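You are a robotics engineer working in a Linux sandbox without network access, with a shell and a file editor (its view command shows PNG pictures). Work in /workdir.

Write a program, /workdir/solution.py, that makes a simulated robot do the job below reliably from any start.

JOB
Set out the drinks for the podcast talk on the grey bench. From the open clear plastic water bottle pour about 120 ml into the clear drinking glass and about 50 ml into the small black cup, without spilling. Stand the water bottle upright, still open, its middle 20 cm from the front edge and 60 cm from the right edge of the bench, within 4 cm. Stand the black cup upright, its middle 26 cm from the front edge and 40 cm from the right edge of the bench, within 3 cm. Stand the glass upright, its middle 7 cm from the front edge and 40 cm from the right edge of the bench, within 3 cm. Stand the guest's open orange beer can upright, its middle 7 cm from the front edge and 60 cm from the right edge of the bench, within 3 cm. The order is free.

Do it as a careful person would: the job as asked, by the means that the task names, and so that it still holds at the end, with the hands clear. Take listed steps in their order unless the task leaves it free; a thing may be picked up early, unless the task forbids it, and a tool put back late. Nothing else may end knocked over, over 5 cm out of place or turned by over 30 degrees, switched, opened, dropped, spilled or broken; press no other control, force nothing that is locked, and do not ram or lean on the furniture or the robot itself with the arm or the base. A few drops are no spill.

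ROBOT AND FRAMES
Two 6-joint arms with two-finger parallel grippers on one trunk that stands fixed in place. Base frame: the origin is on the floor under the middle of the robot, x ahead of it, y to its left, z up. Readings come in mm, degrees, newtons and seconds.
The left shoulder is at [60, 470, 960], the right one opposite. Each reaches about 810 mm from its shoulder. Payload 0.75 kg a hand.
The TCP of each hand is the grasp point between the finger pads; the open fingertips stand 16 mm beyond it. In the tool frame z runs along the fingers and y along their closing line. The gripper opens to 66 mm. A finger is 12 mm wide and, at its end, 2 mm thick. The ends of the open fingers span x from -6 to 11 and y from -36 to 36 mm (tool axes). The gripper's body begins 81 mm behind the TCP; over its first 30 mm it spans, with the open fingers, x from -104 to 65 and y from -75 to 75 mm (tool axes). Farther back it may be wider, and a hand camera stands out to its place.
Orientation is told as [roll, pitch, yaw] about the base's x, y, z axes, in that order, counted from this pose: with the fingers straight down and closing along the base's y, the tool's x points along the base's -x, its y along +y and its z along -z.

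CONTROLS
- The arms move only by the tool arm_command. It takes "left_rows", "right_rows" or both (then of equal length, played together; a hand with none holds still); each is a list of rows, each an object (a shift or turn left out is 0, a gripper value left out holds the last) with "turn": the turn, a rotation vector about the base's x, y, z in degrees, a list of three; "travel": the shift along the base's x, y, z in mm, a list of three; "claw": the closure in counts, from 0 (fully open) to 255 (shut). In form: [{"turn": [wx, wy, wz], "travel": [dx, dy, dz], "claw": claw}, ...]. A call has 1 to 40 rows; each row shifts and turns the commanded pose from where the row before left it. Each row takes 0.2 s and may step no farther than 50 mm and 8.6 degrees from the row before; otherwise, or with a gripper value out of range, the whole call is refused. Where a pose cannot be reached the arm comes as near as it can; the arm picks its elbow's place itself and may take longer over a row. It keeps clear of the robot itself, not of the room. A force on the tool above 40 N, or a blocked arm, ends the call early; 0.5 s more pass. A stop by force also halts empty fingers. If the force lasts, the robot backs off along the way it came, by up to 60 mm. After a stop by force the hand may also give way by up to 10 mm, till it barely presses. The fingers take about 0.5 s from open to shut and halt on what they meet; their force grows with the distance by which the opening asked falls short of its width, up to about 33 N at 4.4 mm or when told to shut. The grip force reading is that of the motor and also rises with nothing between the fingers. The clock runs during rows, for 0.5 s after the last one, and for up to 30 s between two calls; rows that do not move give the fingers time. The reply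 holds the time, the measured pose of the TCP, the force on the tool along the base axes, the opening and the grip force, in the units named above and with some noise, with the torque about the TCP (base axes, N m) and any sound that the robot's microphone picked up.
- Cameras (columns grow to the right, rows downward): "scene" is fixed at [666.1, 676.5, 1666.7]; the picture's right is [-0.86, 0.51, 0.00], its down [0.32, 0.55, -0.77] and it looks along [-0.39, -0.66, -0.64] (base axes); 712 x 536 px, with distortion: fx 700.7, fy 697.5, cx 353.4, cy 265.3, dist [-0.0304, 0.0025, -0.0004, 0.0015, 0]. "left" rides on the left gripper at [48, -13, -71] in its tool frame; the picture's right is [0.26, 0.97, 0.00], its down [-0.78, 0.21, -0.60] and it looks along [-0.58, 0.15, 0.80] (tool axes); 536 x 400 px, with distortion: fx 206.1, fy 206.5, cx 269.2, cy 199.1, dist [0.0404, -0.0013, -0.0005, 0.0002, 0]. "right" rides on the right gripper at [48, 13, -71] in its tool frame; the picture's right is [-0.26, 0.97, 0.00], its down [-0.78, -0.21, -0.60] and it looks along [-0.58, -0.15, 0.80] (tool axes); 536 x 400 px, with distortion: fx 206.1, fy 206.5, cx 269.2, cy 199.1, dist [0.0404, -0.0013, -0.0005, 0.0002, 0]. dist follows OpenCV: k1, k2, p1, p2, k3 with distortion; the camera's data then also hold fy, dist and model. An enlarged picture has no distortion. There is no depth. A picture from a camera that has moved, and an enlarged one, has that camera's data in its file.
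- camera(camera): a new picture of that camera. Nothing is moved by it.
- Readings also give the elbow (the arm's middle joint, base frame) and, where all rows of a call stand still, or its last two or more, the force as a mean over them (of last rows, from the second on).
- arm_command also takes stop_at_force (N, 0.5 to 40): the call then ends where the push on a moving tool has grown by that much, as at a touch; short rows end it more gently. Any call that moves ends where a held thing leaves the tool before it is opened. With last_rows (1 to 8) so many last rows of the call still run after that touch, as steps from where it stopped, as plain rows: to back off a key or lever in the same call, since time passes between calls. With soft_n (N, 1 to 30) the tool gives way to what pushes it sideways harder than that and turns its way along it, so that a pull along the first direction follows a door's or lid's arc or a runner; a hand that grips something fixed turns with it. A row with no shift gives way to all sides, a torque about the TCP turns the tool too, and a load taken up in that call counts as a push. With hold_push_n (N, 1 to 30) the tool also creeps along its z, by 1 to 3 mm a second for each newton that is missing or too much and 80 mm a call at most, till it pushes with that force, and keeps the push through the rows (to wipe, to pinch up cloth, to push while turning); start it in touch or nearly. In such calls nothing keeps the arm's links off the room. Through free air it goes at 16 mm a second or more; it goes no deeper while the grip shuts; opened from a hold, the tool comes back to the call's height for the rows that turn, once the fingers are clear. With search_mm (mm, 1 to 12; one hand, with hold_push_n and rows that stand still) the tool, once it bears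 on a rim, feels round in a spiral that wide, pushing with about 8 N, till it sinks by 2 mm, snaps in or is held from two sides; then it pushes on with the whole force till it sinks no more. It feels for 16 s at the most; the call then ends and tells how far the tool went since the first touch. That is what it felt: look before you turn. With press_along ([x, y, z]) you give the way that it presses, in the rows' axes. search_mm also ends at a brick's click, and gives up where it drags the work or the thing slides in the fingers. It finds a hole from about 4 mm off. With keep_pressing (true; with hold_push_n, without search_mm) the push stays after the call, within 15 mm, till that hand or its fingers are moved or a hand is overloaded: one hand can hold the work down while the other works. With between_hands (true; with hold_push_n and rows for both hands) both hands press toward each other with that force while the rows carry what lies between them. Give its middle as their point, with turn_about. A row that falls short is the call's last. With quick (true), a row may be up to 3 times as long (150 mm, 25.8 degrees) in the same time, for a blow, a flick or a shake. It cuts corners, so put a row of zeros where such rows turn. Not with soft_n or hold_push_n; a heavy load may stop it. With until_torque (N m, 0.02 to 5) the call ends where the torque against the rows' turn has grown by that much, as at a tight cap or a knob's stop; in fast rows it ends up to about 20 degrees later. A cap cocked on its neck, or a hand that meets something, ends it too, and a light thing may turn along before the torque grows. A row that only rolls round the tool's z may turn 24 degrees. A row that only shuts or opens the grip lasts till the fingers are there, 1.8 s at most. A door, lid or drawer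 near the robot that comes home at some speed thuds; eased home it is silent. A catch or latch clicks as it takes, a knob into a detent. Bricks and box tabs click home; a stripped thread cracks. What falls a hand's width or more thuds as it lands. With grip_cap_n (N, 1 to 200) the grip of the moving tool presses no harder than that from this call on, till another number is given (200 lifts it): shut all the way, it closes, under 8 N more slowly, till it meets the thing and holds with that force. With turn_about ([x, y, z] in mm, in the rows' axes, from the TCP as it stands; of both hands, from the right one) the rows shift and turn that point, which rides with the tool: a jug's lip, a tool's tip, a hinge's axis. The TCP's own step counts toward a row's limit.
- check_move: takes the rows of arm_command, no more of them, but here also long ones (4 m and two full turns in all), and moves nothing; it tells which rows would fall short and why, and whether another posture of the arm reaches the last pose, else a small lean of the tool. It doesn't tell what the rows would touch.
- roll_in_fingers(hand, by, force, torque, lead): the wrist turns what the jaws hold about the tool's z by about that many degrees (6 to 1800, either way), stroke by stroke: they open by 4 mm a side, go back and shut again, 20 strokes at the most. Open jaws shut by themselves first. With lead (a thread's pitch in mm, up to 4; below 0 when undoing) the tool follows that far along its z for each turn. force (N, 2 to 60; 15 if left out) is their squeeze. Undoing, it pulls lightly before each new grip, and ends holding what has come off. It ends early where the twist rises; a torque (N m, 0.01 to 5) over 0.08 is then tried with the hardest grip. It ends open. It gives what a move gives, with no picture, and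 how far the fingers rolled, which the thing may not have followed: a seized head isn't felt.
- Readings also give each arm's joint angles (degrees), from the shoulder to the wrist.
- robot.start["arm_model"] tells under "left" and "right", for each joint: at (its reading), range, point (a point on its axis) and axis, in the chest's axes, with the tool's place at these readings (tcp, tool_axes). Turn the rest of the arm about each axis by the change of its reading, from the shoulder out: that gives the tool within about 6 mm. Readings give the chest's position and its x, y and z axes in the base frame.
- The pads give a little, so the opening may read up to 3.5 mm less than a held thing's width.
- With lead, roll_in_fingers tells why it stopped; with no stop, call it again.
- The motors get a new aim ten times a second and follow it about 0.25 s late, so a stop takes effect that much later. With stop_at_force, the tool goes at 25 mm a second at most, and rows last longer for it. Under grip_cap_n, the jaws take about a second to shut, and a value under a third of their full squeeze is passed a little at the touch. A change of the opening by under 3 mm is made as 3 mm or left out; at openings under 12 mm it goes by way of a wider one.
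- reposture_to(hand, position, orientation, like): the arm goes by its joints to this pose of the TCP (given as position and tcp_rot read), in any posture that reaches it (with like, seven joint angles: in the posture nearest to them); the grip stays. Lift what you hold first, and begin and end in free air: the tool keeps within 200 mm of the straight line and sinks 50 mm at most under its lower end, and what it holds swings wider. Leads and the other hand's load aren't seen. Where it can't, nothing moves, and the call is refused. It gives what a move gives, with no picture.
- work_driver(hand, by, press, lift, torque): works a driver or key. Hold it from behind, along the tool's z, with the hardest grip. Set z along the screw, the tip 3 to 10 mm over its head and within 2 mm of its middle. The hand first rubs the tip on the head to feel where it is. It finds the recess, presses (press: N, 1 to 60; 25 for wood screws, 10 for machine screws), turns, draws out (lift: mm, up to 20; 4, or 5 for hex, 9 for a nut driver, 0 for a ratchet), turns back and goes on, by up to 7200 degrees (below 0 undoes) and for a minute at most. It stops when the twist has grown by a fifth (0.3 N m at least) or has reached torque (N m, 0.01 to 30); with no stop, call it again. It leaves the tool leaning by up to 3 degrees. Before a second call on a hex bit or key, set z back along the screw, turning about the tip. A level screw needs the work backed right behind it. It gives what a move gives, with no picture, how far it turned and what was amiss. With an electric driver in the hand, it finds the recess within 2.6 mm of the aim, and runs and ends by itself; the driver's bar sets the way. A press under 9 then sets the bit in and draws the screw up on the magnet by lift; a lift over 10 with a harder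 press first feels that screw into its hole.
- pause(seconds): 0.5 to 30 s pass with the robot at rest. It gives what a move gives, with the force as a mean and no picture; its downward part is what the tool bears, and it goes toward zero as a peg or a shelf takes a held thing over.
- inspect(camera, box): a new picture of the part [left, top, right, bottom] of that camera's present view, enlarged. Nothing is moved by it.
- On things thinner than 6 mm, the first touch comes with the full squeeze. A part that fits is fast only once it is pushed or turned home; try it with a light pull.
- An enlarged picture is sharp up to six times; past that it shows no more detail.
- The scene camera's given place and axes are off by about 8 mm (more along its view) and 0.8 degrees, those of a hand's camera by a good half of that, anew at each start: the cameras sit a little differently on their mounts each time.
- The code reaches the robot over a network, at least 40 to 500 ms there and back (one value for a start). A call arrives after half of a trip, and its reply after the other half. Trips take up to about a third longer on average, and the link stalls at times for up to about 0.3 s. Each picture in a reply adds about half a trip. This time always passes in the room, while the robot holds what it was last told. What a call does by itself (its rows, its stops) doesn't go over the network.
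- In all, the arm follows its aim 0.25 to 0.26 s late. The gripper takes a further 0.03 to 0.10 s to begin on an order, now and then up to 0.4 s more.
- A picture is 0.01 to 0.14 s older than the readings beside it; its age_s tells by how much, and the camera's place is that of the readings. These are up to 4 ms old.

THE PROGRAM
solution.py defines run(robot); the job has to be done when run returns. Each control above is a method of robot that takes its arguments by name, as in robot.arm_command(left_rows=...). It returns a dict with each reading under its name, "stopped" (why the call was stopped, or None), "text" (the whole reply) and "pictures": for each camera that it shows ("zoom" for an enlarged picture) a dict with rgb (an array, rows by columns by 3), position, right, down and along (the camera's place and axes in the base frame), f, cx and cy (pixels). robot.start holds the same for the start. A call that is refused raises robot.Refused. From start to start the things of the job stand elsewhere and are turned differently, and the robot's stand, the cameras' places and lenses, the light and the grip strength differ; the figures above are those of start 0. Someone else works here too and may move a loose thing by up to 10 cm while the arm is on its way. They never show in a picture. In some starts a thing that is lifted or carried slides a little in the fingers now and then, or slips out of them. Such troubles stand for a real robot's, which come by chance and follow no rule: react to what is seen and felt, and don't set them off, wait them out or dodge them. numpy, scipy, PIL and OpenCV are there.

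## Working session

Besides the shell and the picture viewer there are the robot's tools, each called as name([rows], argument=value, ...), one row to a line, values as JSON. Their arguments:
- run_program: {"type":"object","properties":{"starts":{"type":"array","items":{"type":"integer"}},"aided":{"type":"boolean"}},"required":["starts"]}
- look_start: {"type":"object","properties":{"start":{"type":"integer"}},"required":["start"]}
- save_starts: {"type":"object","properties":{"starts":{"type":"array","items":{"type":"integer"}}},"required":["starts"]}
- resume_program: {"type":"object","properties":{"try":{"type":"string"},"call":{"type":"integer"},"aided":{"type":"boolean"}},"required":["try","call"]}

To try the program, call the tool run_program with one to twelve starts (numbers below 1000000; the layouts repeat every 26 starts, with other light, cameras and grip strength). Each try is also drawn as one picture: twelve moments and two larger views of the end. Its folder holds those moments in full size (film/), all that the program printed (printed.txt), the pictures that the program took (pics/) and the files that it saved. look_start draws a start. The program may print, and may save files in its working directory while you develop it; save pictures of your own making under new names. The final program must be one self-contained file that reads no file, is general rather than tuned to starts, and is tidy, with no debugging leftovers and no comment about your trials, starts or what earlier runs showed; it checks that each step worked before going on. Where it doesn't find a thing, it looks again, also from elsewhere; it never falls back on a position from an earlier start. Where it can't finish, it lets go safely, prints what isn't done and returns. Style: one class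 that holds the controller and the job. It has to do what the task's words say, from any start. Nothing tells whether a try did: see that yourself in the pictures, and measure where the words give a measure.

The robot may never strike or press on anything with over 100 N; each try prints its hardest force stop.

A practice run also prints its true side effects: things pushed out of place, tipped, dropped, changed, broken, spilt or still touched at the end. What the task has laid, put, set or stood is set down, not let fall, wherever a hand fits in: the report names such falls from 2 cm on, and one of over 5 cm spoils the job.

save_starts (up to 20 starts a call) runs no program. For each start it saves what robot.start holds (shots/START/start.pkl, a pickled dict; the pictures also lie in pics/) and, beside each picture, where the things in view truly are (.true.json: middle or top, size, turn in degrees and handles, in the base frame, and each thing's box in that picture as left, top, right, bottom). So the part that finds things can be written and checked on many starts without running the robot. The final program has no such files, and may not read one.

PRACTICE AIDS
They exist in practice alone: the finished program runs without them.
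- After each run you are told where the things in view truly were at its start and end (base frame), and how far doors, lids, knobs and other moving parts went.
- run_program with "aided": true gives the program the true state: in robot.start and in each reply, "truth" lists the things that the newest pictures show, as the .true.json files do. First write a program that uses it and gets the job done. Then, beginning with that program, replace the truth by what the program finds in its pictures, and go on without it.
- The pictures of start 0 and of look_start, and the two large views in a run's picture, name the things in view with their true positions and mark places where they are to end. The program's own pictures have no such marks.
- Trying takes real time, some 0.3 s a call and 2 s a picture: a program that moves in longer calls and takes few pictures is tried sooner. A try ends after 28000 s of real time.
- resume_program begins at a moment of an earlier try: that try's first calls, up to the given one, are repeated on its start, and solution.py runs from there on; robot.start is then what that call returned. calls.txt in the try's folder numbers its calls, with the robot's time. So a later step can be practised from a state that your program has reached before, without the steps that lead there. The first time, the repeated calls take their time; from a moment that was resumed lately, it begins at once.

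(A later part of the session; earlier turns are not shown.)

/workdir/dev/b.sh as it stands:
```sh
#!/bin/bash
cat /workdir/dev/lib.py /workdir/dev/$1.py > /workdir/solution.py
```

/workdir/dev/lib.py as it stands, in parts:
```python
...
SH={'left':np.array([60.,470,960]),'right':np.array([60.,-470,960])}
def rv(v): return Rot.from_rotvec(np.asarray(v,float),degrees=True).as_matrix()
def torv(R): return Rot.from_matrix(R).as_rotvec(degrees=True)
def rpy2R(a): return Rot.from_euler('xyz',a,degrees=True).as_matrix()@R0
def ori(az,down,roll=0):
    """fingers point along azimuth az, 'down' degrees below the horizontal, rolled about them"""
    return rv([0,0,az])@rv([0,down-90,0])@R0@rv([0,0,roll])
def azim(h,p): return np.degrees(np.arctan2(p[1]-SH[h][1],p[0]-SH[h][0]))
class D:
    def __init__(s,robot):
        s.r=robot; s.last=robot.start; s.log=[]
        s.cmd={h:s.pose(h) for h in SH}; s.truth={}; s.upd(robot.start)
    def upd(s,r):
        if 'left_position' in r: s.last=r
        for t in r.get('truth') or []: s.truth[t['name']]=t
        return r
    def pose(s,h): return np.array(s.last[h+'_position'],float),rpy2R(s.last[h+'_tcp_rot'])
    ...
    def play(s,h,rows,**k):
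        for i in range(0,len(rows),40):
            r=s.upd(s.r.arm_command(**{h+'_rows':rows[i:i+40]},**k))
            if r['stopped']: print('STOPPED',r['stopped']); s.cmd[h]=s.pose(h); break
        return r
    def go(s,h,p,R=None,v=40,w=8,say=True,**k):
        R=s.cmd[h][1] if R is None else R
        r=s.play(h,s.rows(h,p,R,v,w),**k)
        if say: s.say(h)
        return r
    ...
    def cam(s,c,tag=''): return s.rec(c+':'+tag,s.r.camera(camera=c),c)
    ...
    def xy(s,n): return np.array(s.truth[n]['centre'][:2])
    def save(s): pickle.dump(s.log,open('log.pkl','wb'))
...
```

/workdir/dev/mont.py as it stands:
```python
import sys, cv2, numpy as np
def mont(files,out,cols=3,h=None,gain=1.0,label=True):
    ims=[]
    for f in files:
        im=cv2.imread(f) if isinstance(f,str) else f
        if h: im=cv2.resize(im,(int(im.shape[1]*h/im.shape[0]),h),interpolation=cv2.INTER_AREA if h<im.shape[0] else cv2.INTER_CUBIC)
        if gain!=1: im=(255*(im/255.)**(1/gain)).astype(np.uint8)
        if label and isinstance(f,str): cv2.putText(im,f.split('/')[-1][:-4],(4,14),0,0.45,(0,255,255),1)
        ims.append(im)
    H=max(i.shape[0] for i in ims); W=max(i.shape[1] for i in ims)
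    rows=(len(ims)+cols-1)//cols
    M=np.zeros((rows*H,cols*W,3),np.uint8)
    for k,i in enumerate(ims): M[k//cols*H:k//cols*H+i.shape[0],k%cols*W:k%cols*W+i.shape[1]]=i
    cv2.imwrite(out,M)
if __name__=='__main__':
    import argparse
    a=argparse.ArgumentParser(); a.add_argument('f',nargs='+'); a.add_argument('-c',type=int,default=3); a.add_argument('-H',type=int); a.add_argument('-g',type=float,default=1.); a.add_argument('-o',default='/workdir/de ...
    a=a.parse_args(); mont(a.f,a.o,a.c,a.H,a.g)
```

run_program(starts=[4], aided=true)

```text
start 4: the program ran to its end; ended at 26 s after 30 calls; force stops 0; side effects: none; picture: runs/004_start4/film.png
truly, at the start (base frame, mm): water bottle middle [622.0, 48.0, 1021.0], turned -151.0 degrees; glass middle [569.0, -159.0, 961.0], turned 9.0 degrees; mixing cup middle [402.0, -166.0, 940.0], turned 85.0 degrees; work bench top [660.0, 300.0, 915.0], turned -90.0 degrees; open beer can middle [408.0, 256.0, 972.0], turned 44.0 degrees; green spray bottle trigger middle [678.0, 524.0, 1105.0], turned to -0.0 degrees (shut 0.0, open 20.0); green spray bottle middle [648.0, 513.0, 1032.0], turned -160.0 degrees; hair dryer middle [667.0, 318.0, 942.0], turned -90.0 degrees; face towel middle [521.0, -426.0, 918.0], its own corners [[366.0, -267.0, 918.0], [363.0, -570.0, 921.0], [667.0, -578.0, 918.0], [669.0, -276.0, 918.0]], 100% lying open
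truly, at the end (base frame, mm): water bottle middle [622.0, 48.0, 1021.0], turned -151.0 degrees; glass middle [569.0, -159.0, 961.0], turned 9.0 degrees; mixing cup middle [402.0, -166.0, 940.0], turned 85.0 degrees; work bench top [660.0, 300.0, 915.0], turned -90.0 degrees; open beer can middle [408.0, 256.0, 972.0], turned 44.0 degrees; lid middle [550.0, 130.0, 921.0], turned -90.0 degrees; green spray bottle trigger middle [678.0, 524.0, 1105.0], turned to -0.0 degrees (shut 0.0, open 20.0); green spray bottle middle [648.0, 513.0, 1032.0], turned -160.0 degrees; UV steriliser door middle [741.0, 15.0, 1046.0], turned to -0.0 degrees (shut 0.0, open 88.0); face towel middle [521.0, -426.0, 918.0], its own corners [[366.0, -267.0, 918.0], [363.0, -570.0, 921.0], [667.0, -578.0, 918.0], [669.0, -276.0, 918.0]], 100% lying open; hair dryer middle [667.0, 318.0, 942.0], turned -90.0 degrees
truly, parts that move: green spray bottle trigger turns from 0 (shut) to 20 (open) degrees: -0 at the start, -0 to -0 on the way, -0 at the end; UV steriliser door turns from 0 (shut) to 88 (open) degrees: -0 at the start, -0 to -0 on the way, -0 at the end; UV steriliser power key slides from 0 (shut) to 2 (open) mm: -0 at the start, -0 to -0 on the way, -0 at the end; towel warmer door turns from 0 (shut) to 88 (open) degrees: -0 at the start, -0 to -0 on the way, -0 at the end
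 t 2.2 right at [ 298.1 -207.8 1214.5] err [ -4.6  38.5 -35.5] [ -0.8   0.6 -32.3] J [47.6, 9.8, 0.0, 46.0, 0.3, 125.2, 37.3] F [5.0, 7.2, 0.2] w 65.9 0.0
 t 3.5 right at [ 300.2 -206.7 1221.6] err [-53.9  -7.8 -28.4] [  0.5   0.  -32.2] J [47.5, 10.4, 0.0, 43.4, 0.3, 125.8, 37.2] F [-11.8, -11.6, -17.9] w 65.9 0.0
 t 5.1 right at [ 333.6 -174.7 1219.6] err [-57.3  -9.7 -30.4] [  4.1   4.2 -31.3] J [47.4, 13.5, 0.0, 40.0, -0.4, 116.8, 36.2] F [-14.9, -12.6, -18.4] w 65.9 0.1
 t 7.0 right at [ 341.8 -169.4 1192. ] err [-49.1  -4.4 -38. ] [ 10.9  11.4 -27.6] J [48.0, -5.0, 0.0, 75.0, -2.5, 81.1, 36.8] F [12.2, 10.5, 11.6] w 65.9 0.1
 t 8.5 right at [ 362.9 -150.2 1162.4] err [-50.   -5.5 -37.6] [ 15.6  16.1 -22.9] J [48.3, -10.2, 0.0, 92.4, -4.7, 54.3, 38.7] F [10.5, 10.0, 7.5] w 65.9 0.0
 t 10.2 right at [ 378.1 -136.  1113.2] err [-49.6  -4.9 -36.8] [ 19.6  19.4 -16.3] J [48.6, -12.2, 0.0, 111.7, -13.5, 22.2, 47.6] F [9.8, 9.4, 4.3] w 65.9 0.1
 t 12.0 right at [ 386.1 -129.7 1090.7] err [-56.3 -12.1  -9.3] [ 20.8  21.4 -11.4] J [48.6, -10.5, 0.0, 120.3, -69.6, 6.0, 103.6] F [-0.7, 2.7, 3.7] w 65.9 0.1
 t 13.4 right at [ 386.  -129.7 1090.2] err [-56.4 -12.1  -9.8] [ 20.7  21.3 -11.4] J [48.6, -10.5, 0.0, 120.3, -69.8, 5.9, 103.6] F [-1.2, 1.9, 3.0] w 65.9 0.0
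 t 14.3 right at [ 385.8 -130.  1089.6] err [-56.6 -12.4 -10.4] [ 20.7  21.3 -11.4] J [48.6, -10.5, 0.0, 120.4, -69.8, 5.9, 103.6] F [-1.6, 1.3, 2.6] w 65.9 0.0
settled [-0.5  1.4 -1.4] [ 0.6 -0.7 -0.1]
 t 22.9 right at [ 396.7 -127.5 1146. ] err [-45.7  -9.9 -34. ] [13.  16.4 -1.1] J [45.3, -12.1, 0.0, 116.8, -15.0, -2.1, 126.0] F [7.4, 6.7, -2.7] w 65.9 0.0
claw t 25.4 right at [ 396.7 -128.  1146.4] err [-45.7 -10.4 -33.6] [13.1 16.5 -1.2] J [45.3, -12.2, 0.0, 116.8, -11.1, -2.0, 122.3] F [8.9, 8.6, 0.2] w 0.0 22.0
```

```bash
cd /workdir; ls runs/004_start4 runs/004_start4/pics | grep -v json | tr '\n' ' '; python3 dev/mont.py $(ls runs/004_start4/pics/*right.png | sed -n '3p;5p;7p;8p;10p;12p') $(ls runs/004_start4/pics/*zoom.png | sed -n '1p;2p;3p') -c 3 -g 1.4 -H 400
```

```text
runs/004_start4: calls.txt film film.png log.pkl pics printed.txt solution.py  runs/004_start4/pics: 000_left.png 000_right.png 000_scene.png 001_right.png 002_scene.png 003_zoom.png 005_right.png 007_right.png 009_right.png 012_right.png 014_right.png 016_right.png 019_right.png 024_right.png 026_scene.png 027_zoom.png 030_right.png 031_zoom.png 033_right.png 034_zoom.png 
```

View /workdir/dev/m.png

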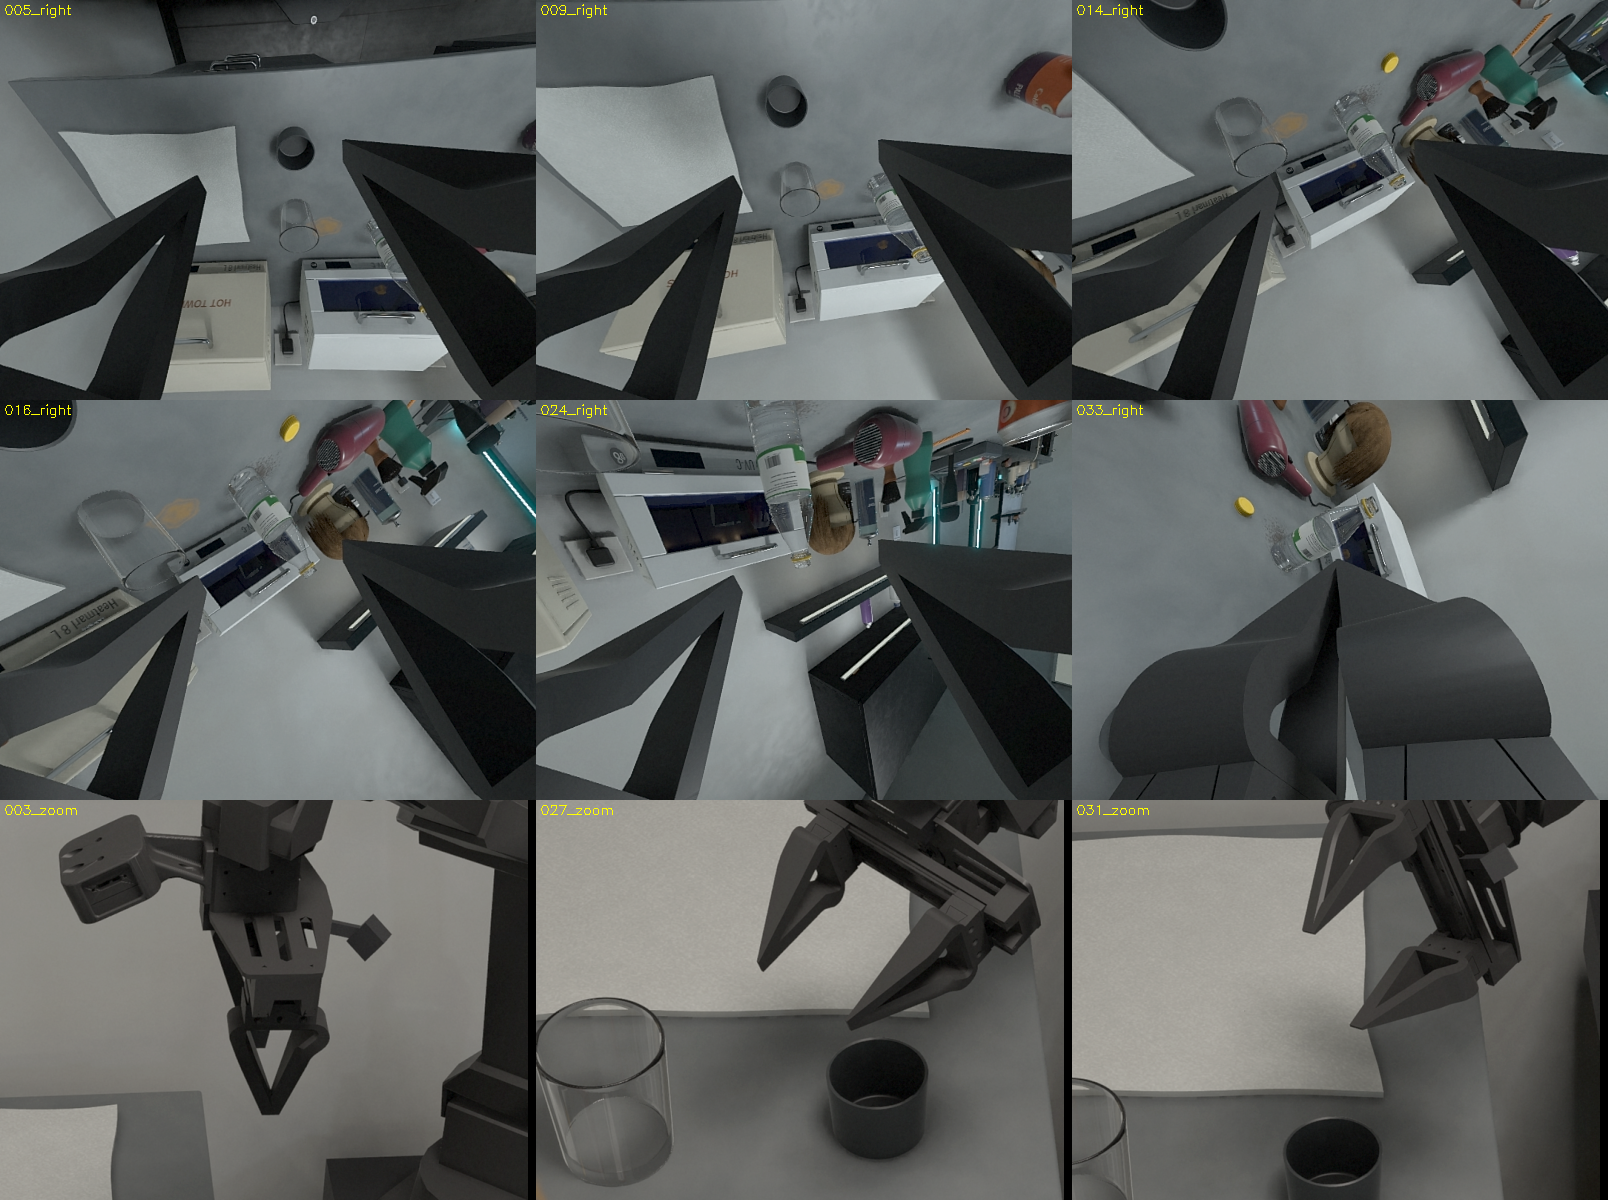

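```bash
cd /workdir; python3 - <<'E'
s=open('dev/lib.py').read()
s=s.replace("class D:",'''LU,LF,LT,OFF=305.9,300.,199.7,11.25
RT=np.array([[0,0,1.],[0,1,0],[-1,0,0]])
LIM=np.array([[-175,175],[-104,70],[2,178],[-175,175],[-105,126],[-175,175.]])
SG={'right':np.ones(6),'left':np.array([-1,1,1,-1,1,-1.])}
def J6(j): return np.array([j[0],j[1],j[3],j[4],j[5],j[6]],float)
def fk(h,q):
    q=q*SG[h]; A=rv([0,0,q[0]]); e=SH[h]+A@rv([0,q[1]+OFF,0])@[0,0,LU]
    B=A@rv([0,q[1]+q[2]-90,0]); w=e+B[:,0]*LF
    R=B@rv([q[3],0,0])@rv([0,q[4],0])@rv([q[5],0,0])@RT
    return w+R[:,2]*LT,R
def ik(h,p,R,near=None):
    w=np.asarray(p)-R[:,2]*LT-SH[h]; r=np.hypot(w[0],w[1]); d=np.linalg.norm(w)
    c=(d*d-LU*LU-LF*LF)/(2*LU*LF)
    if abs(c)>1: return None
    bend=np.arccos(c); el=np.arctan2(w[2],r)+np.arctan2(LF*np.sin(bend),LU+LF*c)
    q1=np.degrees(np.arctan2(w[1],w[0])); q2=90-np.degrees(el)-OFF; q3=np.degrees(bend)+OFF
    M=(rv([0,0,q1])@rv([0,q2+q3-90,0])).T@R@RT.T
    out=[]
    for sg in (1,-1):
        q5=sg*np.degrees(np.arccos(np.clip(M[0,0],-1,1)))
        q4=np.degrees(np.arctan2(sg*M[1,0],-sg*M[2,0])); q6=np.degrees(np.arctan2(sg*M[0,1],sg*M[0,2]))
        out.append(np.array([q1,q2,q3,q4,q5,q6])*SG[h])
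    near=np.zeros(6) if near is None else near
    return min(out,key=lambda q:abs(q[3]-near[3])+abs(q[5]-near[5]))
def okq(q,m=3): return q is not None and np.all(q>LIM[:,0]+m) and np.all(q<LIM[:,1]-m)
class D:''')
s=s.replace("            if r['stopped']: print(","            sh=[l for l in r['text'].split('\\n') if l.split(':')[0] not in KNOWN and not l.startswith(('left_','right_'))]\n            if sh: print('TEXT',sh)\n            if any('short' in l for l in sh): s.cmd[h]=s.pose(h); break\n            if r['stopped']: print(")
s=s.replace("class D:","KNOWN=['time_s','chest position','chest axes',\"right joints allow a turn about the tool's z of\",\"left joints allow a turn about the tool's z of\"]\nclass D:")
s=s.replace("        R=s.cmd[h][1] if R is None else R\n","        R=s.cmd[h][1] if R is None else R\n        if not okq(ik(h,p,R),1): print('UNREACH',p,ik(h,p,R)); return None\n")
open('dev/lib.py','w').write(s)
E
cat > dev/t.py <<'E'
import sys; sys.path.insert(0,'/workdir/dev')
from lib import *
L=pickle.load(open('/workdir/runs/004_start4/log.pkl','rb'))
for l in L[::2]:
  for h in ['right','left'][:1+(l is L[0])]:
    st=l['state']; q=J6(st[h+'_joint angles']); p,R=fk(h,q); Rr=rpy2R(st[h+'_tcp_rot'])
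    print(np.round(p-st[h+'_position'],1),np.round(torv(R@Rr.T),2),np.round(ik(h,st[h+'_position'],Rr,q)-q,1))
E
python3 dev/t.py
cat > dev/e2.py <<'E'
def run(robot):
    d=D(robot)
    b=d.xy('water bottle')
    d.cam('scene')
    for h in ['right','left']:
        d.cam(h,'start')
        sg=1 if h=='right' else -1
        P=[(0,350,1200,85,0),(25,350,1200,85,0),(50,350,1200,85,0),(50,420,1200,80,0),(50,420,1200,80,-40),(50,420,1200,80,40),(35,420,1200,80,0),(35,500,1200,70,0),(35,560,1200,55,0),(50,600,1200,55,0),(50,600,1200,55,60),(50,600,1200,55,-60),(50,500,1200,45,0),(30,500,1150,60,0),(20,420,1120,75,0),(30,400,1150,45,0),(30,450,1120,30,0),(30,450,1150,30,80),(30,450,1150,30,-80),(25,350,1200,85,0)]
        for az,r,z,dn,ro in P:
            az*=sg; u=np.array([np.cos(np.radians(az)),np.sin(np.radians(az))])
            if h=='left' and z<1180: z=1170
            if d.go(h,np.r_[SH[h][:2]+u*r,z],ori(az,dn,ro*sg)): d.cam(h,f'{az} {r} {z} {dn} {ro}')
        d.go(h,np.r_[SH[h][:2]+[300,0],1200],ori(0,80))
    d.save()
E
dev/b.sh e2
```

```text
[ 0.1  0.3 -0.4] [-0.05  0.09  0.1 ] [ 0.  -0.1  0.1 -0.  -0.1  0.1]
[-0.   0.   0.2] [-0.   0.1  0. ] [ 0.  -0.1  0.1 -0.  -0.1  0. ]
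[ 0.1  0.3 -0.4] [-0.05  0.09  0.1 ] [ 0.  -0.1  0.1 -0.  -0.1  0.1]
[-0.1 -0.   0.2] [ 0.03  0.03 -0.02] [ 0.  -0.   0.1 -0.1 -0.1 -0. ]
[ 0.  -0.4  0. ] [-0.04  0.   -0.01] [ 0.  0. -0.  0. -0.  0.]
[0.  0.2 0.3] [ 0.01 -0.01  0.09] [ 0.  -0.   0.1 -0.3 -0.   0.3]
[ 0.4 -0.3 -0.6] [-0.12  0.09 -0.09] [  0.   -0.    0.  -18.9  -0.1  18.9]
[ 0.4 -0.3 -0.6] [-0.12  0.09 -0.09] [  0.   -0.    0.  -18.9  -0.1  18.9]
[-0.1  0.3 -0.1] [ 0.02 -0.04  0.09] [ 0.  -0.  -0.   1.9  0.1 -1.8]
[0.  0.2 0.1] [ 0.01 -0.08 -0.  ] [-0.  -0.   0.  -1.8  0.1  1.8]
```

run_program(starts=[4,10], aided=true)

```text
start 4: the program ran to its end; ended at 82 s after 69 calls; force stops 0; side effects: none; picture: runs/005_start4/film.png
truly, at the start (base frame, mm): water bottle middle [622.0, 48.0, 1021.0], turned -151.0 degrees; glass middle [569.0, -159.0, 961.0], turned 9.0 degrees; mixing cup middle [402.0, -166.0, 940.0], turned 85.0 degrees; work bench top [660.0, 300.0, 915.0], turned -90.0 degrees; open beer can middle [408.0, 256.0, 972.0], turned 44.0 degrees; green spray bottle trigger middle [678.0, 524.0, 1105.0], turned to -0.0 degrees (shut 0.0, open 20.0); green spray bottle middle [648.0, 513.0, 1032.0], turned -160.0 degrees; hair dryer middle [667.0, 318.0, 942.0], turned -90.0 degrees; face towel middle [521.0, -426.0, 918.0], its own corners [[366.0, -267.0, 918.0], [363.0, -570.0, 921.0], [667.0, -578.0, 918.0], [669.0, -276.0, 918.0]], 100% lying open
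truly, at the end (base frame, mm): water bottle middle [622.0, 48.0, 1021.0], turned -151.0 degrees; glass middle [569.0, -159.0, 961.0], turned 9.0 degrees; mixing cup middle [402.0, -166.0, 940.0], turned 85.0 degrees; work bench top [660.0, 300.0, 915.0], turned -90.0 degrees; open beer can middle [408.0, 256.0, 972.0], turned 44.0 degrees; face towel middle [521.0, -426.0, 918.0], its own corners [[366.0, -267.0, 918.0], [363.0, -570.0, 921.0], [667.0, -578.0, 918.0], [669.0, -276.0, 918.0]], 100% lying open; green spray bottle middle [648.0, 513.0, 1032.0], turned -160.0 degrees; hair dryer middle [667.0, 318.0, 942.0], turned -90.0 degrees; towel warmer door middle [741.0, -395.0, 1062.0], turned to -0.0 degrees (shut 0.0, open 88.0); hair dryer switch middle [662.0, 277.0, 968.0], slid to 0.0 (shut 0.0, open 12.0); cutting comb middle [665.0, 650.0, 917.0], turned 0.0 degrees
truly, parts that move: green spray bottle trigger turns from 0 (shut) to 20 (open) degrees: -0 at the start, -0 to -0 on the way, -0 at the end; towel warmer door turns from 0 (shut) to 88 (open) degrees: -0 at the start, -0 to -0 on the way, -0 at the end; towel warmer power key slides from 0 (shut) to 2 (open) mm: -0 at the start, -0 to -0 on the way, -0 at the end; UV steriliser door turns from 0 (shut) to 88 (open) degrees: -0 at the start, -0 to -0 on the way, -0 at the end; UV steriliser power key slides from 0 (shut) to 2 (open) mm: -0 at the start, -0 to -0 on the way, -0 at the end; hair dryer switch slides from 0 (shut) to 12 (open) mm: 0 at the start, 0 to 0 on the way, 0 at the end
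285.4  201.4 1197.6] err [ 0.4 -0.5 -2.4] [0.6 0.4 0.3] J [50.0, 2.0, 0.0, 60.4, -0.1, 113.3, 0.2] F [-6.4, 9.3, -14.2] w 65.9 0.0
 t 48.7 left at [ 326.1  152.4 1198.7] err [-3.9  4.1 -1.3] [0.5 0.3 0.2] J [50.1, 13.1, 0.0, 45.3, -0.1, 112.2, 0.2] F [-11.3, 16.9, -15.5] w 65.9 0.0
 t 50.9 left at [ 328.5  147.4 1198.6] err [-1.5 -0.9 -1.4] [-0.1  0.4  0.2] J [50.1, 14.2, 0.0, 43.8, 0.3, 112.2, -39.6] F [-6.9, 6.8, -7.1] w 65.9 0.0
 t 54.1 left at [ 330.   147.7 1197.9] err [ 0.  -0.6 -2.1] [ 0.6 -0.2  0.2] J [50.3, 14.5, 0.0, 43.4, -0.6, 112.5, 40.1] F [-13.8, 17.4, -20.5] w 65.9 0.1
 t 56.0 left at [ 403.8  225.1 1193.2] err [-0.2 -4.  -6.8] [0.4 0.4 0.3] J [35.6, 14.3, 0.0, 44.7, -0.3, 111.5, 0.7] F [-12.4, 8.5, -16.3] w 65.9 0.0
UNREACH [ 469.57602214  183.21178182 1200.        ] None
 t 58.0 left at [ 517.9  146.  1195.4] err [-0.8 -2.8 -4.6] [0.5 0.6 0.3] J [35.4, 30.3, 0.0, 24.7, -0.5, 90.9, 0.5] F [-18.9, 13.3, -14.3] w 65.9 0.1
UNREACH [ 445.67256581   10.37333413 1200.        ] None
UNREACH [ 445.67256581   10.37333413 1200.        ] None
UNREACH [ 445.67256581   10.37333413 1200.        ] None
 t 60.0 left at [ 388.6   78.9 1184.3] err [  7.2  -8.1 -15.7] [1.4 1.2 0.2] J [50.0, 4.7, 0.0, 70.7, -0.2, 61.5, 0.3] F [12.9, -15.6, 12.0] w 65.9 0.0
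 t 62.2 left at [ 491.   220.1 1168.4] err [-2.   0.1 -1.6] [-0.1 -0.1  0. ] J [30.1, 10.8, 0.0, 60.2, -0.1, 79.0, 0.1] F [-16.7, 9.7, -15.1] w 65.9 0.1
 t 64.1 left at [ 461.6  321.8 1157.8] err [  6.9  -4.6 -12.2] [ 0.3  0.8 -0.3] J [20.3, 7.2, 0.0, 63.0, 0.0, 95.7, 0.0] F [18.7, -8.1, 11.8] w 65.9 0.1
 t 66.0 left at [ 412.5  269.  1158.9] err [  6.1  -1.  -11.1] [1.  1.4 0.4] J [29.8, -16.5, 0.0, 98.9, -0.3, 54.4, 0.2] F [12.2, -5.5, 8.9] w 65.9 0.0
 t 67.6 left at [ 446.3  245.6 1170.2] err [-3.4  0.6  0.2] [-0.  -0.1 -0.2] J [30.1, -16.1, 0.0, 105.2, 0.0, 30.9, -0.1] F [-0.9, -1.9, 8.1] w 65.9 0.1
 t 70.7 left at [ 448.1  245.6 1166.1] err [-1.6  0.6 -3.9] [0.8 0.3 0.6] J [30.7, -15.6, 0.0, 105.1, -2.6, 31.2, 82.4] F [-10.1, 7.8, -10.0] w 65.9 0.0
 t 76.0 left at [ 447.9  244.4 1166.8] err [-1.8 -0.6 -3.2] [-0.   0.6 -0.8] J [29.7, -15.6, 0.0, 104.9, 2.0, 31.2, -82.1] F [-3.3, -0.4, 1.2] w 65.9 0.0
 t 79.8 left at [ 376.9  320.8 1198.4] err [-0.3 -1.3 -1.6] [ 0.3 -0.4 -0.6] J [25.4, 1.3, 0.0, 61.1, -0.4, 112.4, -0.4] F [-14.4, 6.2, -17.3] w 65.9 0.0
 t 82.0 left at [ 364.3  470.3 1193.5] err [ 4.3  0.3 -6.5] [ 0.2  1.1 -0.2] J [0.1, -11.1, 0.0, 76.5, -0.1, 105.7, -0.2] F [13.4, -0.7, 12.9] w 65.9 0.0

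start 10: the program ran to its end; ended at 75 s after 69 calls; force stops 0; side effects: none; picture: runs/005_start10/film.png
truly, at the start (base frame, mm): water bottle middle [552.0, 12.0, 1021.0], turned 144.0 degrees; glass middle [598.0, -145.0, 961.0], turned 144.0 degrees; mixing cup middle [410.0, -163.0, 940.0], turned -173.0 degrees; open beer can middle [364.0, 99.0, 972.0], turned 64.0 degrees; face towel middle [521.0, -426.0, 918.0], its own corners [[366.0, -267.0, 918.0], [363.0, -570.0, 921.0], [667.0, -578.0, 918.0], [669.0, -276.0, 918.0]], 100% lying open; green spray bottle trigger middle [678.0, 524.0, 1105.0], turned to -0.0 degrees (shut 0.0, open 20.0); green spray bottle middle [647.0, 513.0, 1032.0], turned -160.0 degrees; hair dryer middle [667.0, 318.0, 942.0], turned -90.0 degrees
truly, at the end (base frame, mm): water bottle middle [552.0, 12.0, 1021.0], turned 144.0 degrees; glass middle [598.0, -145.0, 961.0], turned 144.0 degrees; mixing cup middle [410.0, -163.0, 940.0], turned -173.0 degrees; open beer can middle [364.0, 99.0, 972.0], turned 64.0 degrees; face towel middle [521.0, -426.0, 918.0], its own corners [[366.0, -267.0, 918.0], [363.0, -570.0, 921.0], [667.0, -578.0, 918.0], [669.0, -276.0, 918.0]], 100% lying open; green spray bottle middle [647.0, 513.0, 1032.0], turned -160.0 degrees; hair dryer middle [667.0, 318.0, 942.0], turned -90.0 degrees; towel warmer door middle [742.0, -395.0, 1062.0], turned to -0.0 degrees (shut 0.0, open 88.0); hair dryer switch middle [662.0, 278.0, 968.0], slid to 0.0 (shut 0.0, open 12.0); neck brush middle [750.0, 575.0, 980.0], turned -90.0 degrees
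truly, parts that move: green spray bottle trigger turns from 0 (shut) to 20 (open) degrees: -0 at the start, -0 to -0 on the way, -0 at the end; towel warmer door turns from 0 (shut) to 88 (open) degrees: -0 at the start, -0 to -0 on the way, -0 at the end; towel warmer power key slides from 0 (shut) to 2 (open) mm: -0 at the start, -0 to -0 on the way, -0 at the end; UV steriliser door turns from 0 (shut) to 88 (open) degrees: -0 at the start, -0 to -0 on the way, -0 at the end; UV steriliser power key slides from 0 (shut) to 2 (open) mm: -0 at the start, -0 to -0 on the way, -0 at the end; stock cabinet top drawer slides from 0 (shut) to 430 (open) mm: 0 at the start, 0 to 0 on the way, 0 at the end; hair dryer switch slides from 0 (shut) to 12 (open) mm: 0 at the start, 0 to 0 on the way, 0 at the end
ft at [ 284.8  202.5 1199.2] err [-0.2  0.6 -0.8] [ 0.2  0.1 -0.1] J [50.0, 1.5, 0.0, 60.7, -0.1, 113.0, -0.2] F [-8.7, 11.6, -14.6] w 66.0 0.1
 t 44.3 left at [ 328.8  148.7 1196.8] err [-1.2  0.4 -3.2] [ 0.3  0.3 -0.2] J [50.1, 13.9, 0.0, 44.5, 0.0, 112.0, -0.2] F [-11.4, 14.2, -16.7] w 66.0 0.0
 t 46.3 left at [ 329.3  147.  1197.6] err [-0.7 -1.3 -2.4] [0.1 0.5 0.1] J [50.0, 14.6, 0.0, 43.4, 0.2, 112.5, -39.8] F [-13.7, 15.1, -19.6] w 66.0 0.0
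 t 49.2 left at [ 330.7  148.  1197.8] err [ 0.7 -0.3 -2.2] [ 0.6 -0.2 -0.1] J [50.2, 14.6, 0.0, 43.3, -0.6, 112.5, 39.7] F [-1.6, 3.4, -0.3] w 66.0 0.1
 t 51.0 left at [ 404.1  225.9 1191.7] err [ 0.1 -3.2 -8.3] [0.5 0.9 0.3] J [35.4, 14.6, 0.0, 44.6, -0.1, 111.9, 0.6] F [1.0, -1.6, -0.2] w 66.0 0.1
UNREACH [ 469.57602214  183.21178182 1200.        ] None
 t 52.8 left at [ 516.1  148.4 1195.3] err [-2.6 -0.4 -4.7] [0.4 0.8 0.1] J [35.2, 28.6, 0.0, 27.8, -0.2, 89.5, 0.4] F [-18.6, 12.9, -15.7] w 66.0 0.0
UNREACH [ 445.67256581   10.37333413 1200.        ] None
UNREACH [ 445.67256581   10.37333413 1200.        ] None
UNREACH [ 445.67256581   10.37333413 1200.        ] None
 t 54.6 left at [ 386.3   82.  1186.3] err [  4.9  -5.  -13.7] [1.3 1.  0.1] J [50.0, 3.8, 0.0, 71.5, -0.1, 61.3, -0.1] F [11.8, -12.9, 10.1] w 66.0 0.0
 t 56.7 left at [ 490.9  218.4 1165.9] err [-2.1 -1.6 -4.1] [ 0.   0.2 -0.2] J [30.2, 11.0, 0.0, 60.3, 0.1, 78.9, 0.0] F [-16.8, 9.6, -13.4] w 66.0 0.0
 t 58.3 left at [ 460.7  321.  1159.4] err [  6.   -5.4 -10.6] [ 0.1  0.8 -0.2] J [20.4, 7.2, 0.0, 62.7, 0.1, 95.9, 0.2] F [16.8, -7.2, 10.6] w 66.0 0.0
 t 60.0 left at [ 410.6  269.8 1162.3] err [ 4.2 -0.2 -7.7] [0.7 1.3 0.2] J [29.6, -17.0, 0.0, 98.7, 0.2, 54.8, -0.3] F [10.5, -4.9, 7.8] w 66.0 0.0
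 t 61.4 left at [ 446.7  246.7 1172.1] err [-3.   1.7  2.1] [0.2 0.1 0.3] J [30.1, -16.1, 0.0, 104.6, -0.6, 31.7, 0.6] F [2.1, 0.6, 6.8] w 66.0 0.2
 t 64.4 left at [ 448.   245.8 1166. ] err [-1.7  0.8 -4. ] [1.2 0.4 0.3] J [30.5, -15.6, 0.0, 104.9, -2.1, 31.6, 81.4] F [-9.5, 4.7, -7.2] w 66.0 0.0
 t 69.4 left at [ 447.5  243.9 1166.2] err [-2.2 -1.1 -3.8] [-0.2  1.  -0.7] J [29.8, -15.5, 0.0, 104.8, 1.9, 31.5, -81.6] F [-9.6, 3.4, -8.1] w 66.0 0.1
 t 73.0 left at [ 377.3  320.4 1198.5] err [ 0.1 -1.7 -1.5] [ 0.3 -0.5 -0.6] J [25.5, 1.3, 0.0, 61.2, -0.6, 112.3, -0.3] F [-13.7, 4.7, -15.4] w 66.0 0.0
 t 74.8 left at [ 364.8  467.6 1194.3] err [ 4.8 -2.4 -5.7] [ 0.2  1.2 -0.2] J [0.6, -10.9, 0.0, 76.0, -0.3, 106.1, 0.3] F [11.9, -0.3, 12.4] w 66.0 0.0
```

```bash
cd /workdir; python3 dev/mont.py $(ls runs/005_start10/pics/*right.png | sed -n '4p;5p;6p;9p;11p;12p;13p;14p;15p') -c 3 -g 1.2
```

```text
(no output)
```

View /workdir/dev/m.png

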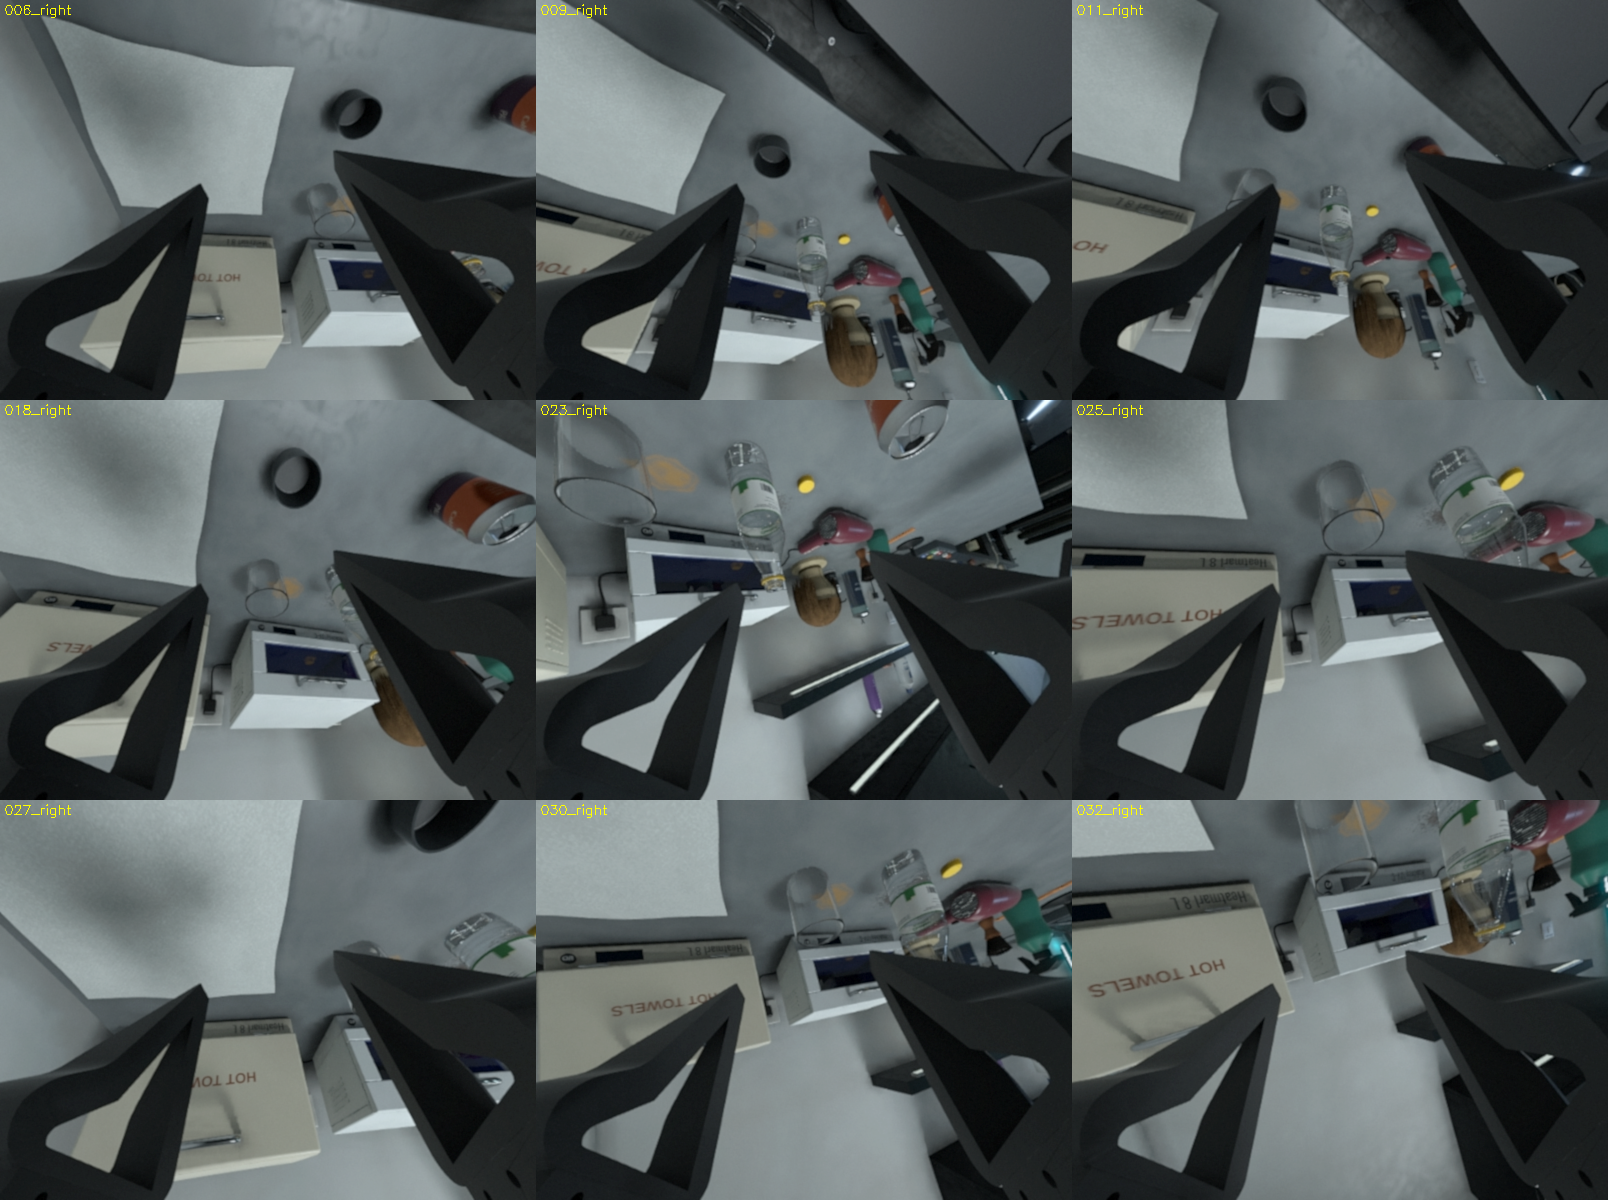

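```bash
cd /workdir; cat > dev/ba.py <<'E'
import sys; sys.path.insert(0,'/workdir/dev')
from lib import *
from scipy.optimize import least_squares
from scipy.sparse import lil_matrix
import itertools
def camR(p):
    M=np.stack([p['right'],p['down'],p['along']],1); u,_,v=np.linalg.svd(M); return u@v
def norm(p,uv):
    K=np.array([[p['f'],0,p['cx']],[0,p.get('fy',p['f']),p['cy']],[0,0,1]])
    return cv2.undistortPoints(np.asarray(uv,float).reshape(-1,1,2),K,np.asarray(p.get('dist',np.zeros(5)))).reshape(-1,2)
def run_ba(views,fmask):
    sift=cv2.SIFT_create(3000,contrastThreshold=0.015)
    F=[]
    for v in views:
        p=v['pic']; g=cv2.cvtColor(p['rgb'],cv2.COLOR_RGB2GRAY)
        m=fmask.get(v['tag'].split(':')[0])
        k,d=sift.detectAndCompute(g,m); d=np.sqrt(d/d.sum(1,keepdims=True))
        F.append((norm(p,[q.pt for q in k]),d))
    par={}
    def find(a):
        while par.setdefault(a,a)!=a: a=par[a]
        return a
    bf=cv2.BFMatcher()
    for i,j in itertools.combinations(range(len(views)),2):
        M=[m for m,n in bf.knnMatch(F[i][1],F[j][1],2) if m.distance<.72*n.distance]
        if len(M)<15: continue
        a=F[i][0][[m.queryIdx for m in M]]; b=F[j][0][[m.trainIdx for m in M]]
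        E,ok=cv2.findEssentialMat(a,b,np.eye(3),cv2.RANSAC,.999,0.004)
        if ok is None or ok.sum()<12: continue
        for m,o in zip(M,ok.ravel()):
            if o: par[find((i,m.queryIdx))]=find((j,m.trainIdx))
    T={}
    for a in list(par): T.setdefault(find(a),[]).append(a)
    T=[t for t in T.values() if len(t)>=3 and len({i for i,_ in t})==len(t)]
    C0=np.array([v['pic']['position'] for v in views]); R0_=np.array([camR(v['pic']) for v in views])
    X=[];obs=[]
    for t in T:
        A=np.zeros((3,3));b=np.zeros(3)
        for i,k in t:
            d=R0_[i]@np.r_[F[i][0][k],1]; d/=np.linalg.norm(d); P=np.eye(3)-np.outer(d,d); A+=P; b+=P@C0[i]
        if np.linalg.eigvalsh(A)[0]<0.02: continue
        x=np.linalg.solve(A,b)
        if min((x-C0[i])@R0_[i][:,2] for i,_ in t)<120: continue
        obs+=[(i,len(X),*F[i][0][k]) for i,k in t]; X.append(x)
    X=np.array(X); obs=np.array(obs); n=len(views)
    ci=obs[:,0].astype(int); pi=obs[:,1].astype(int); uv=obs[:,2:]
    C=C0.copy(); R=R0_.copy(); sc=np.array([v['tag'].startswith('scene') for v in views])
    sp=np.where(sc,8,15.); sr=np.radians(np.where(sc,.8,5.))
    for it in range(60):
        c=np.einsum('nji,nj->ni',R[ci],X[pi]-C[ci]); z=np.maximum(c[:,2:],30); r=(c[:,:2]/z-uv)*206/.4
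        s=max(1.5,40*.8**it); w=1/(1+(r**2).sum(1)/s**2)
        Jc=np.zeros((len(c),2,3)); Jc[:,0,0]=Jc[:,1,1]=1; Jc[:,:,2]=-c[:,:2]/z; Jc*=(206/.4/z)[:,:,None]
        JX=Jc@R[ci].transpose(0,2,1); d=X[pi]-C[ci]
        JR=np.cross(JX,d[:,None,:]); JC=np.concatenate([-JX,JR],2)
        U=np.zeros((n,6,6)); np.add.at(U,ci,w[:,None,None]*JC.transpose(0,2,1)@JC)
        V=np.zeros((len(X),3,3)); np.add.at(V,pi,w[:,None,None]*JX.transpose(0,2,1)@JX); V+=np.eye(3)*1e-4
        W=np.zeros((len(X),n,6,3)); W[pi,ci]=w[:,None,None]*JC.transpose(0,2,1)@JX; W=W.reshape(len(X),6*n,3)
        gc=np.zeros((n,6)); np.add.at(gc,ci,np.einsum('n,nij,ni->nj',w,JC,r)); gx=np.zeros((len(X),3)); np.add.at(gx,pi,np.einsum('n,nij,ni->nj',w,JX,r))
        pr=np.c_[np.repeat(sp[:,None],3,1),np.repeat(sr[:,None],3,1)]**-2
        e=np.c_[C-C0,Rot.from_matrix(R@R0_.transpose(0,2,1)).as_rotvec()]
        Vi=np.linalg.inv(V); WV=W@Vi
        S=np.diag(pr.ravel())-np.tensordot(WV,W,([0,2],[0,2]))
        for i in range(n): S[6*i:6*i+6,6*i:6*i+6]+=U[i]
        g=(gc+pr*e).ravel()-np.einsum('pij,pj->i',WV,gx)
        dc=-np.linalg.solve(S,g); dx=-np.einsum('pij,pj->pi',Vi,gx+np.einsum('pij,i->pj',W,dc)); dc=dc.reshape(n,6)
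        C+=dc[:,:3]; R=Rot.from_rotvec(dc[:,3:]).as_matrix()@R; X+=dx
    print('pts',len(X),'obs',len(obs),'median res px',np.median(np.linalg.norm(r,axis=1))*.4)
    return C,R,np.bincount(ci[w>.3],minlength=n),X
def fingermask(views,h):
    st=np.array([cv2.GaussianBlur(v['pic']['rgb'].max(2),(0,0),1) for v in views if v['tag'].startswith(h+':')])
    m=(np.percentile(st,80,0)<75).astype(np.uint8); m[:130]=0
    return (1-cv2.dilate(m,np.ones((15,15))))*255
if __name__=='__main__':
    L=pickle.load(open(sys.argv[1]+'/log.pkl','rb'))
    C,R,cnt,X=run_ba(L,{h:fingermask(L,h) for h in SH})
    pickle.dump((C,R,cnt,X),open(sys.argv[1]+'/ba.pkl','wb'))
    for v,c,r,k in zip(L,C,R,cnt):
        print(f"{v['tag']:28s}",k,np.round(c-v['pic']['position'],1),np.round(torv(r@camR(v['pic']).T),2))
E
time python3 dev/ba.py runs/005_start10
```

```text
pts 198 obs 841 median res px 0.22913729565750618
scene:                       30 [-8.  -0.8 -2.3] [-0.69  0.38  0.04]
right:start                  24 [10.1 -0.7  9.7] [ 2.19  0.18 -0.04]
right:0 350 1200 85 0        27 [ 2.1 -0.3 -3.1] [ 2.93 -1.31  0.05]
right:25 350 1200 85 0       28 [-10.2   3.7 -10.2] [ 2.04 -1.57 -0.44]
right:50 350 1200 85 0       7 [-6.9 -5.  -7.2] [ 2.43  0.12 -0.46]
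right:50 420 1200 80 0       9 [-3.3 -7.  -3. ] [ 3.05  1.   -0.34]
right:50 420 1200 80 -40     6 [ 2.5 -7.8 -8.6] [ 2.36  0.54 -0.04]
right:50 420 1200 80 40      16 [-2.6 -1.2 -6.7] [ 3.12  0.08 -0.28]
right:35 420 1200 80 0       15 [-2.7  3.5 -0.9] [ 2.32  0.29 -0.68]
right:35 560 1200 55 0       22 [-3.4 -1.7 -1.4] [3.38 0.62 0.37]
right:50 500 1200 45 0       10 [-4.6 -4.  -2.5] [3.16 1.47 0.05]
right:30 500 1150 60 0       46 [-3.1  1.6 -2.3] [ 3.37  0.29 -0.45]
right:20 420 1120 75 0       16 [ 9.   4.1 18.3] [ 3.23  3.17 -1.2 ]
right:30 400 1150 45 0       42 [-2.3  2.9 -4.1] [ 3.56  0.3  -0.49]
right:30 450 1120 30 0       45 [-1.6  2.8 -3.2] [ 3.64  0.56 -0.46]
right:30 450 1150 30 80      46 [0.4 1.6 4.4] [ 3.99  0.01 -0.41]
right:30 450 1150 30 -80     2 [2.6 2.1 0.4] [ 1.89  0.77 -0.6 ]
right:25 350 1200 85 0       32 [-9.3  5.9 -9.5] [ 1.98 -1.48 -0.66]
left:start                   12 [  4.6 -15.    2.5] [-3.3  -0.4   1.08]
left:0 350 1200 85 0         4 [19.5  0.4  8.4] [-5.29  0.95  0.47]
left:-25 350 1200 85 0       30 [ 3.1  0.5 -1.6] [-3.24  0.4  -0.34]
left:-50 350 1200 85 0       23 [ 3.4 -4.3 -0.1] [-2.46  1.55 -0.25]
left:-50 420 1200 80 0       22 [ 3.9 -0.3  1.2] [-2.43  1.51 -0.55]
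left:-50 420 1200 80 -40     8 [ 5.3 -2.2 15.1] [-1.05  2.73 -0.87]
left:-50 420 1200 80 40      32 [5.1 1.4 1.9] [-2.45  1.34 -0.69]
left:-35 420 1200 80 0       18 [ 2.5 -1.   0.6] [-2.57  0.73 -0.42]
left:-35 560 1200 55 0       14 [1.6 3.8 4.3] [-2.64  0.91 -0.35]
left:-50 500 1200 45 0       15 [0.4 1.5 3.8] [-2.45  1.46  0.45]
left:-30 500 1170 60 0       20 [1.2 2.5 2.8] [-2.93  0.65 -0.1 ]
left:-20 420 1170 75 0       19 [ 0.4 -0.6  0.7] [-2.83  0.07  0.01]
left:-30 400 1170 45 0       22 [-0.5  2.2  3.5] [-3.12  0.85  0.45]
left:-30 450 1170 30 0       16 [ 0.2  3.2 -1. ] [-2.88  0.31  0.89]
left:-30 450 1170 30 80      22 [-1.1  8.1 -3.7] [-3.08 -0.39  0.92]
left:-30 450 1170 30 -80     8 [-1.1  1.2  1. ] [-2.48  1.08  1.34]
left:-25 350 1200 85 0       33 [ 3.   0.7 -1.5] [-3.19  0.45 -0.37]
real	0m10.680s
user	0m13.223s
sys	0m0.484s
```

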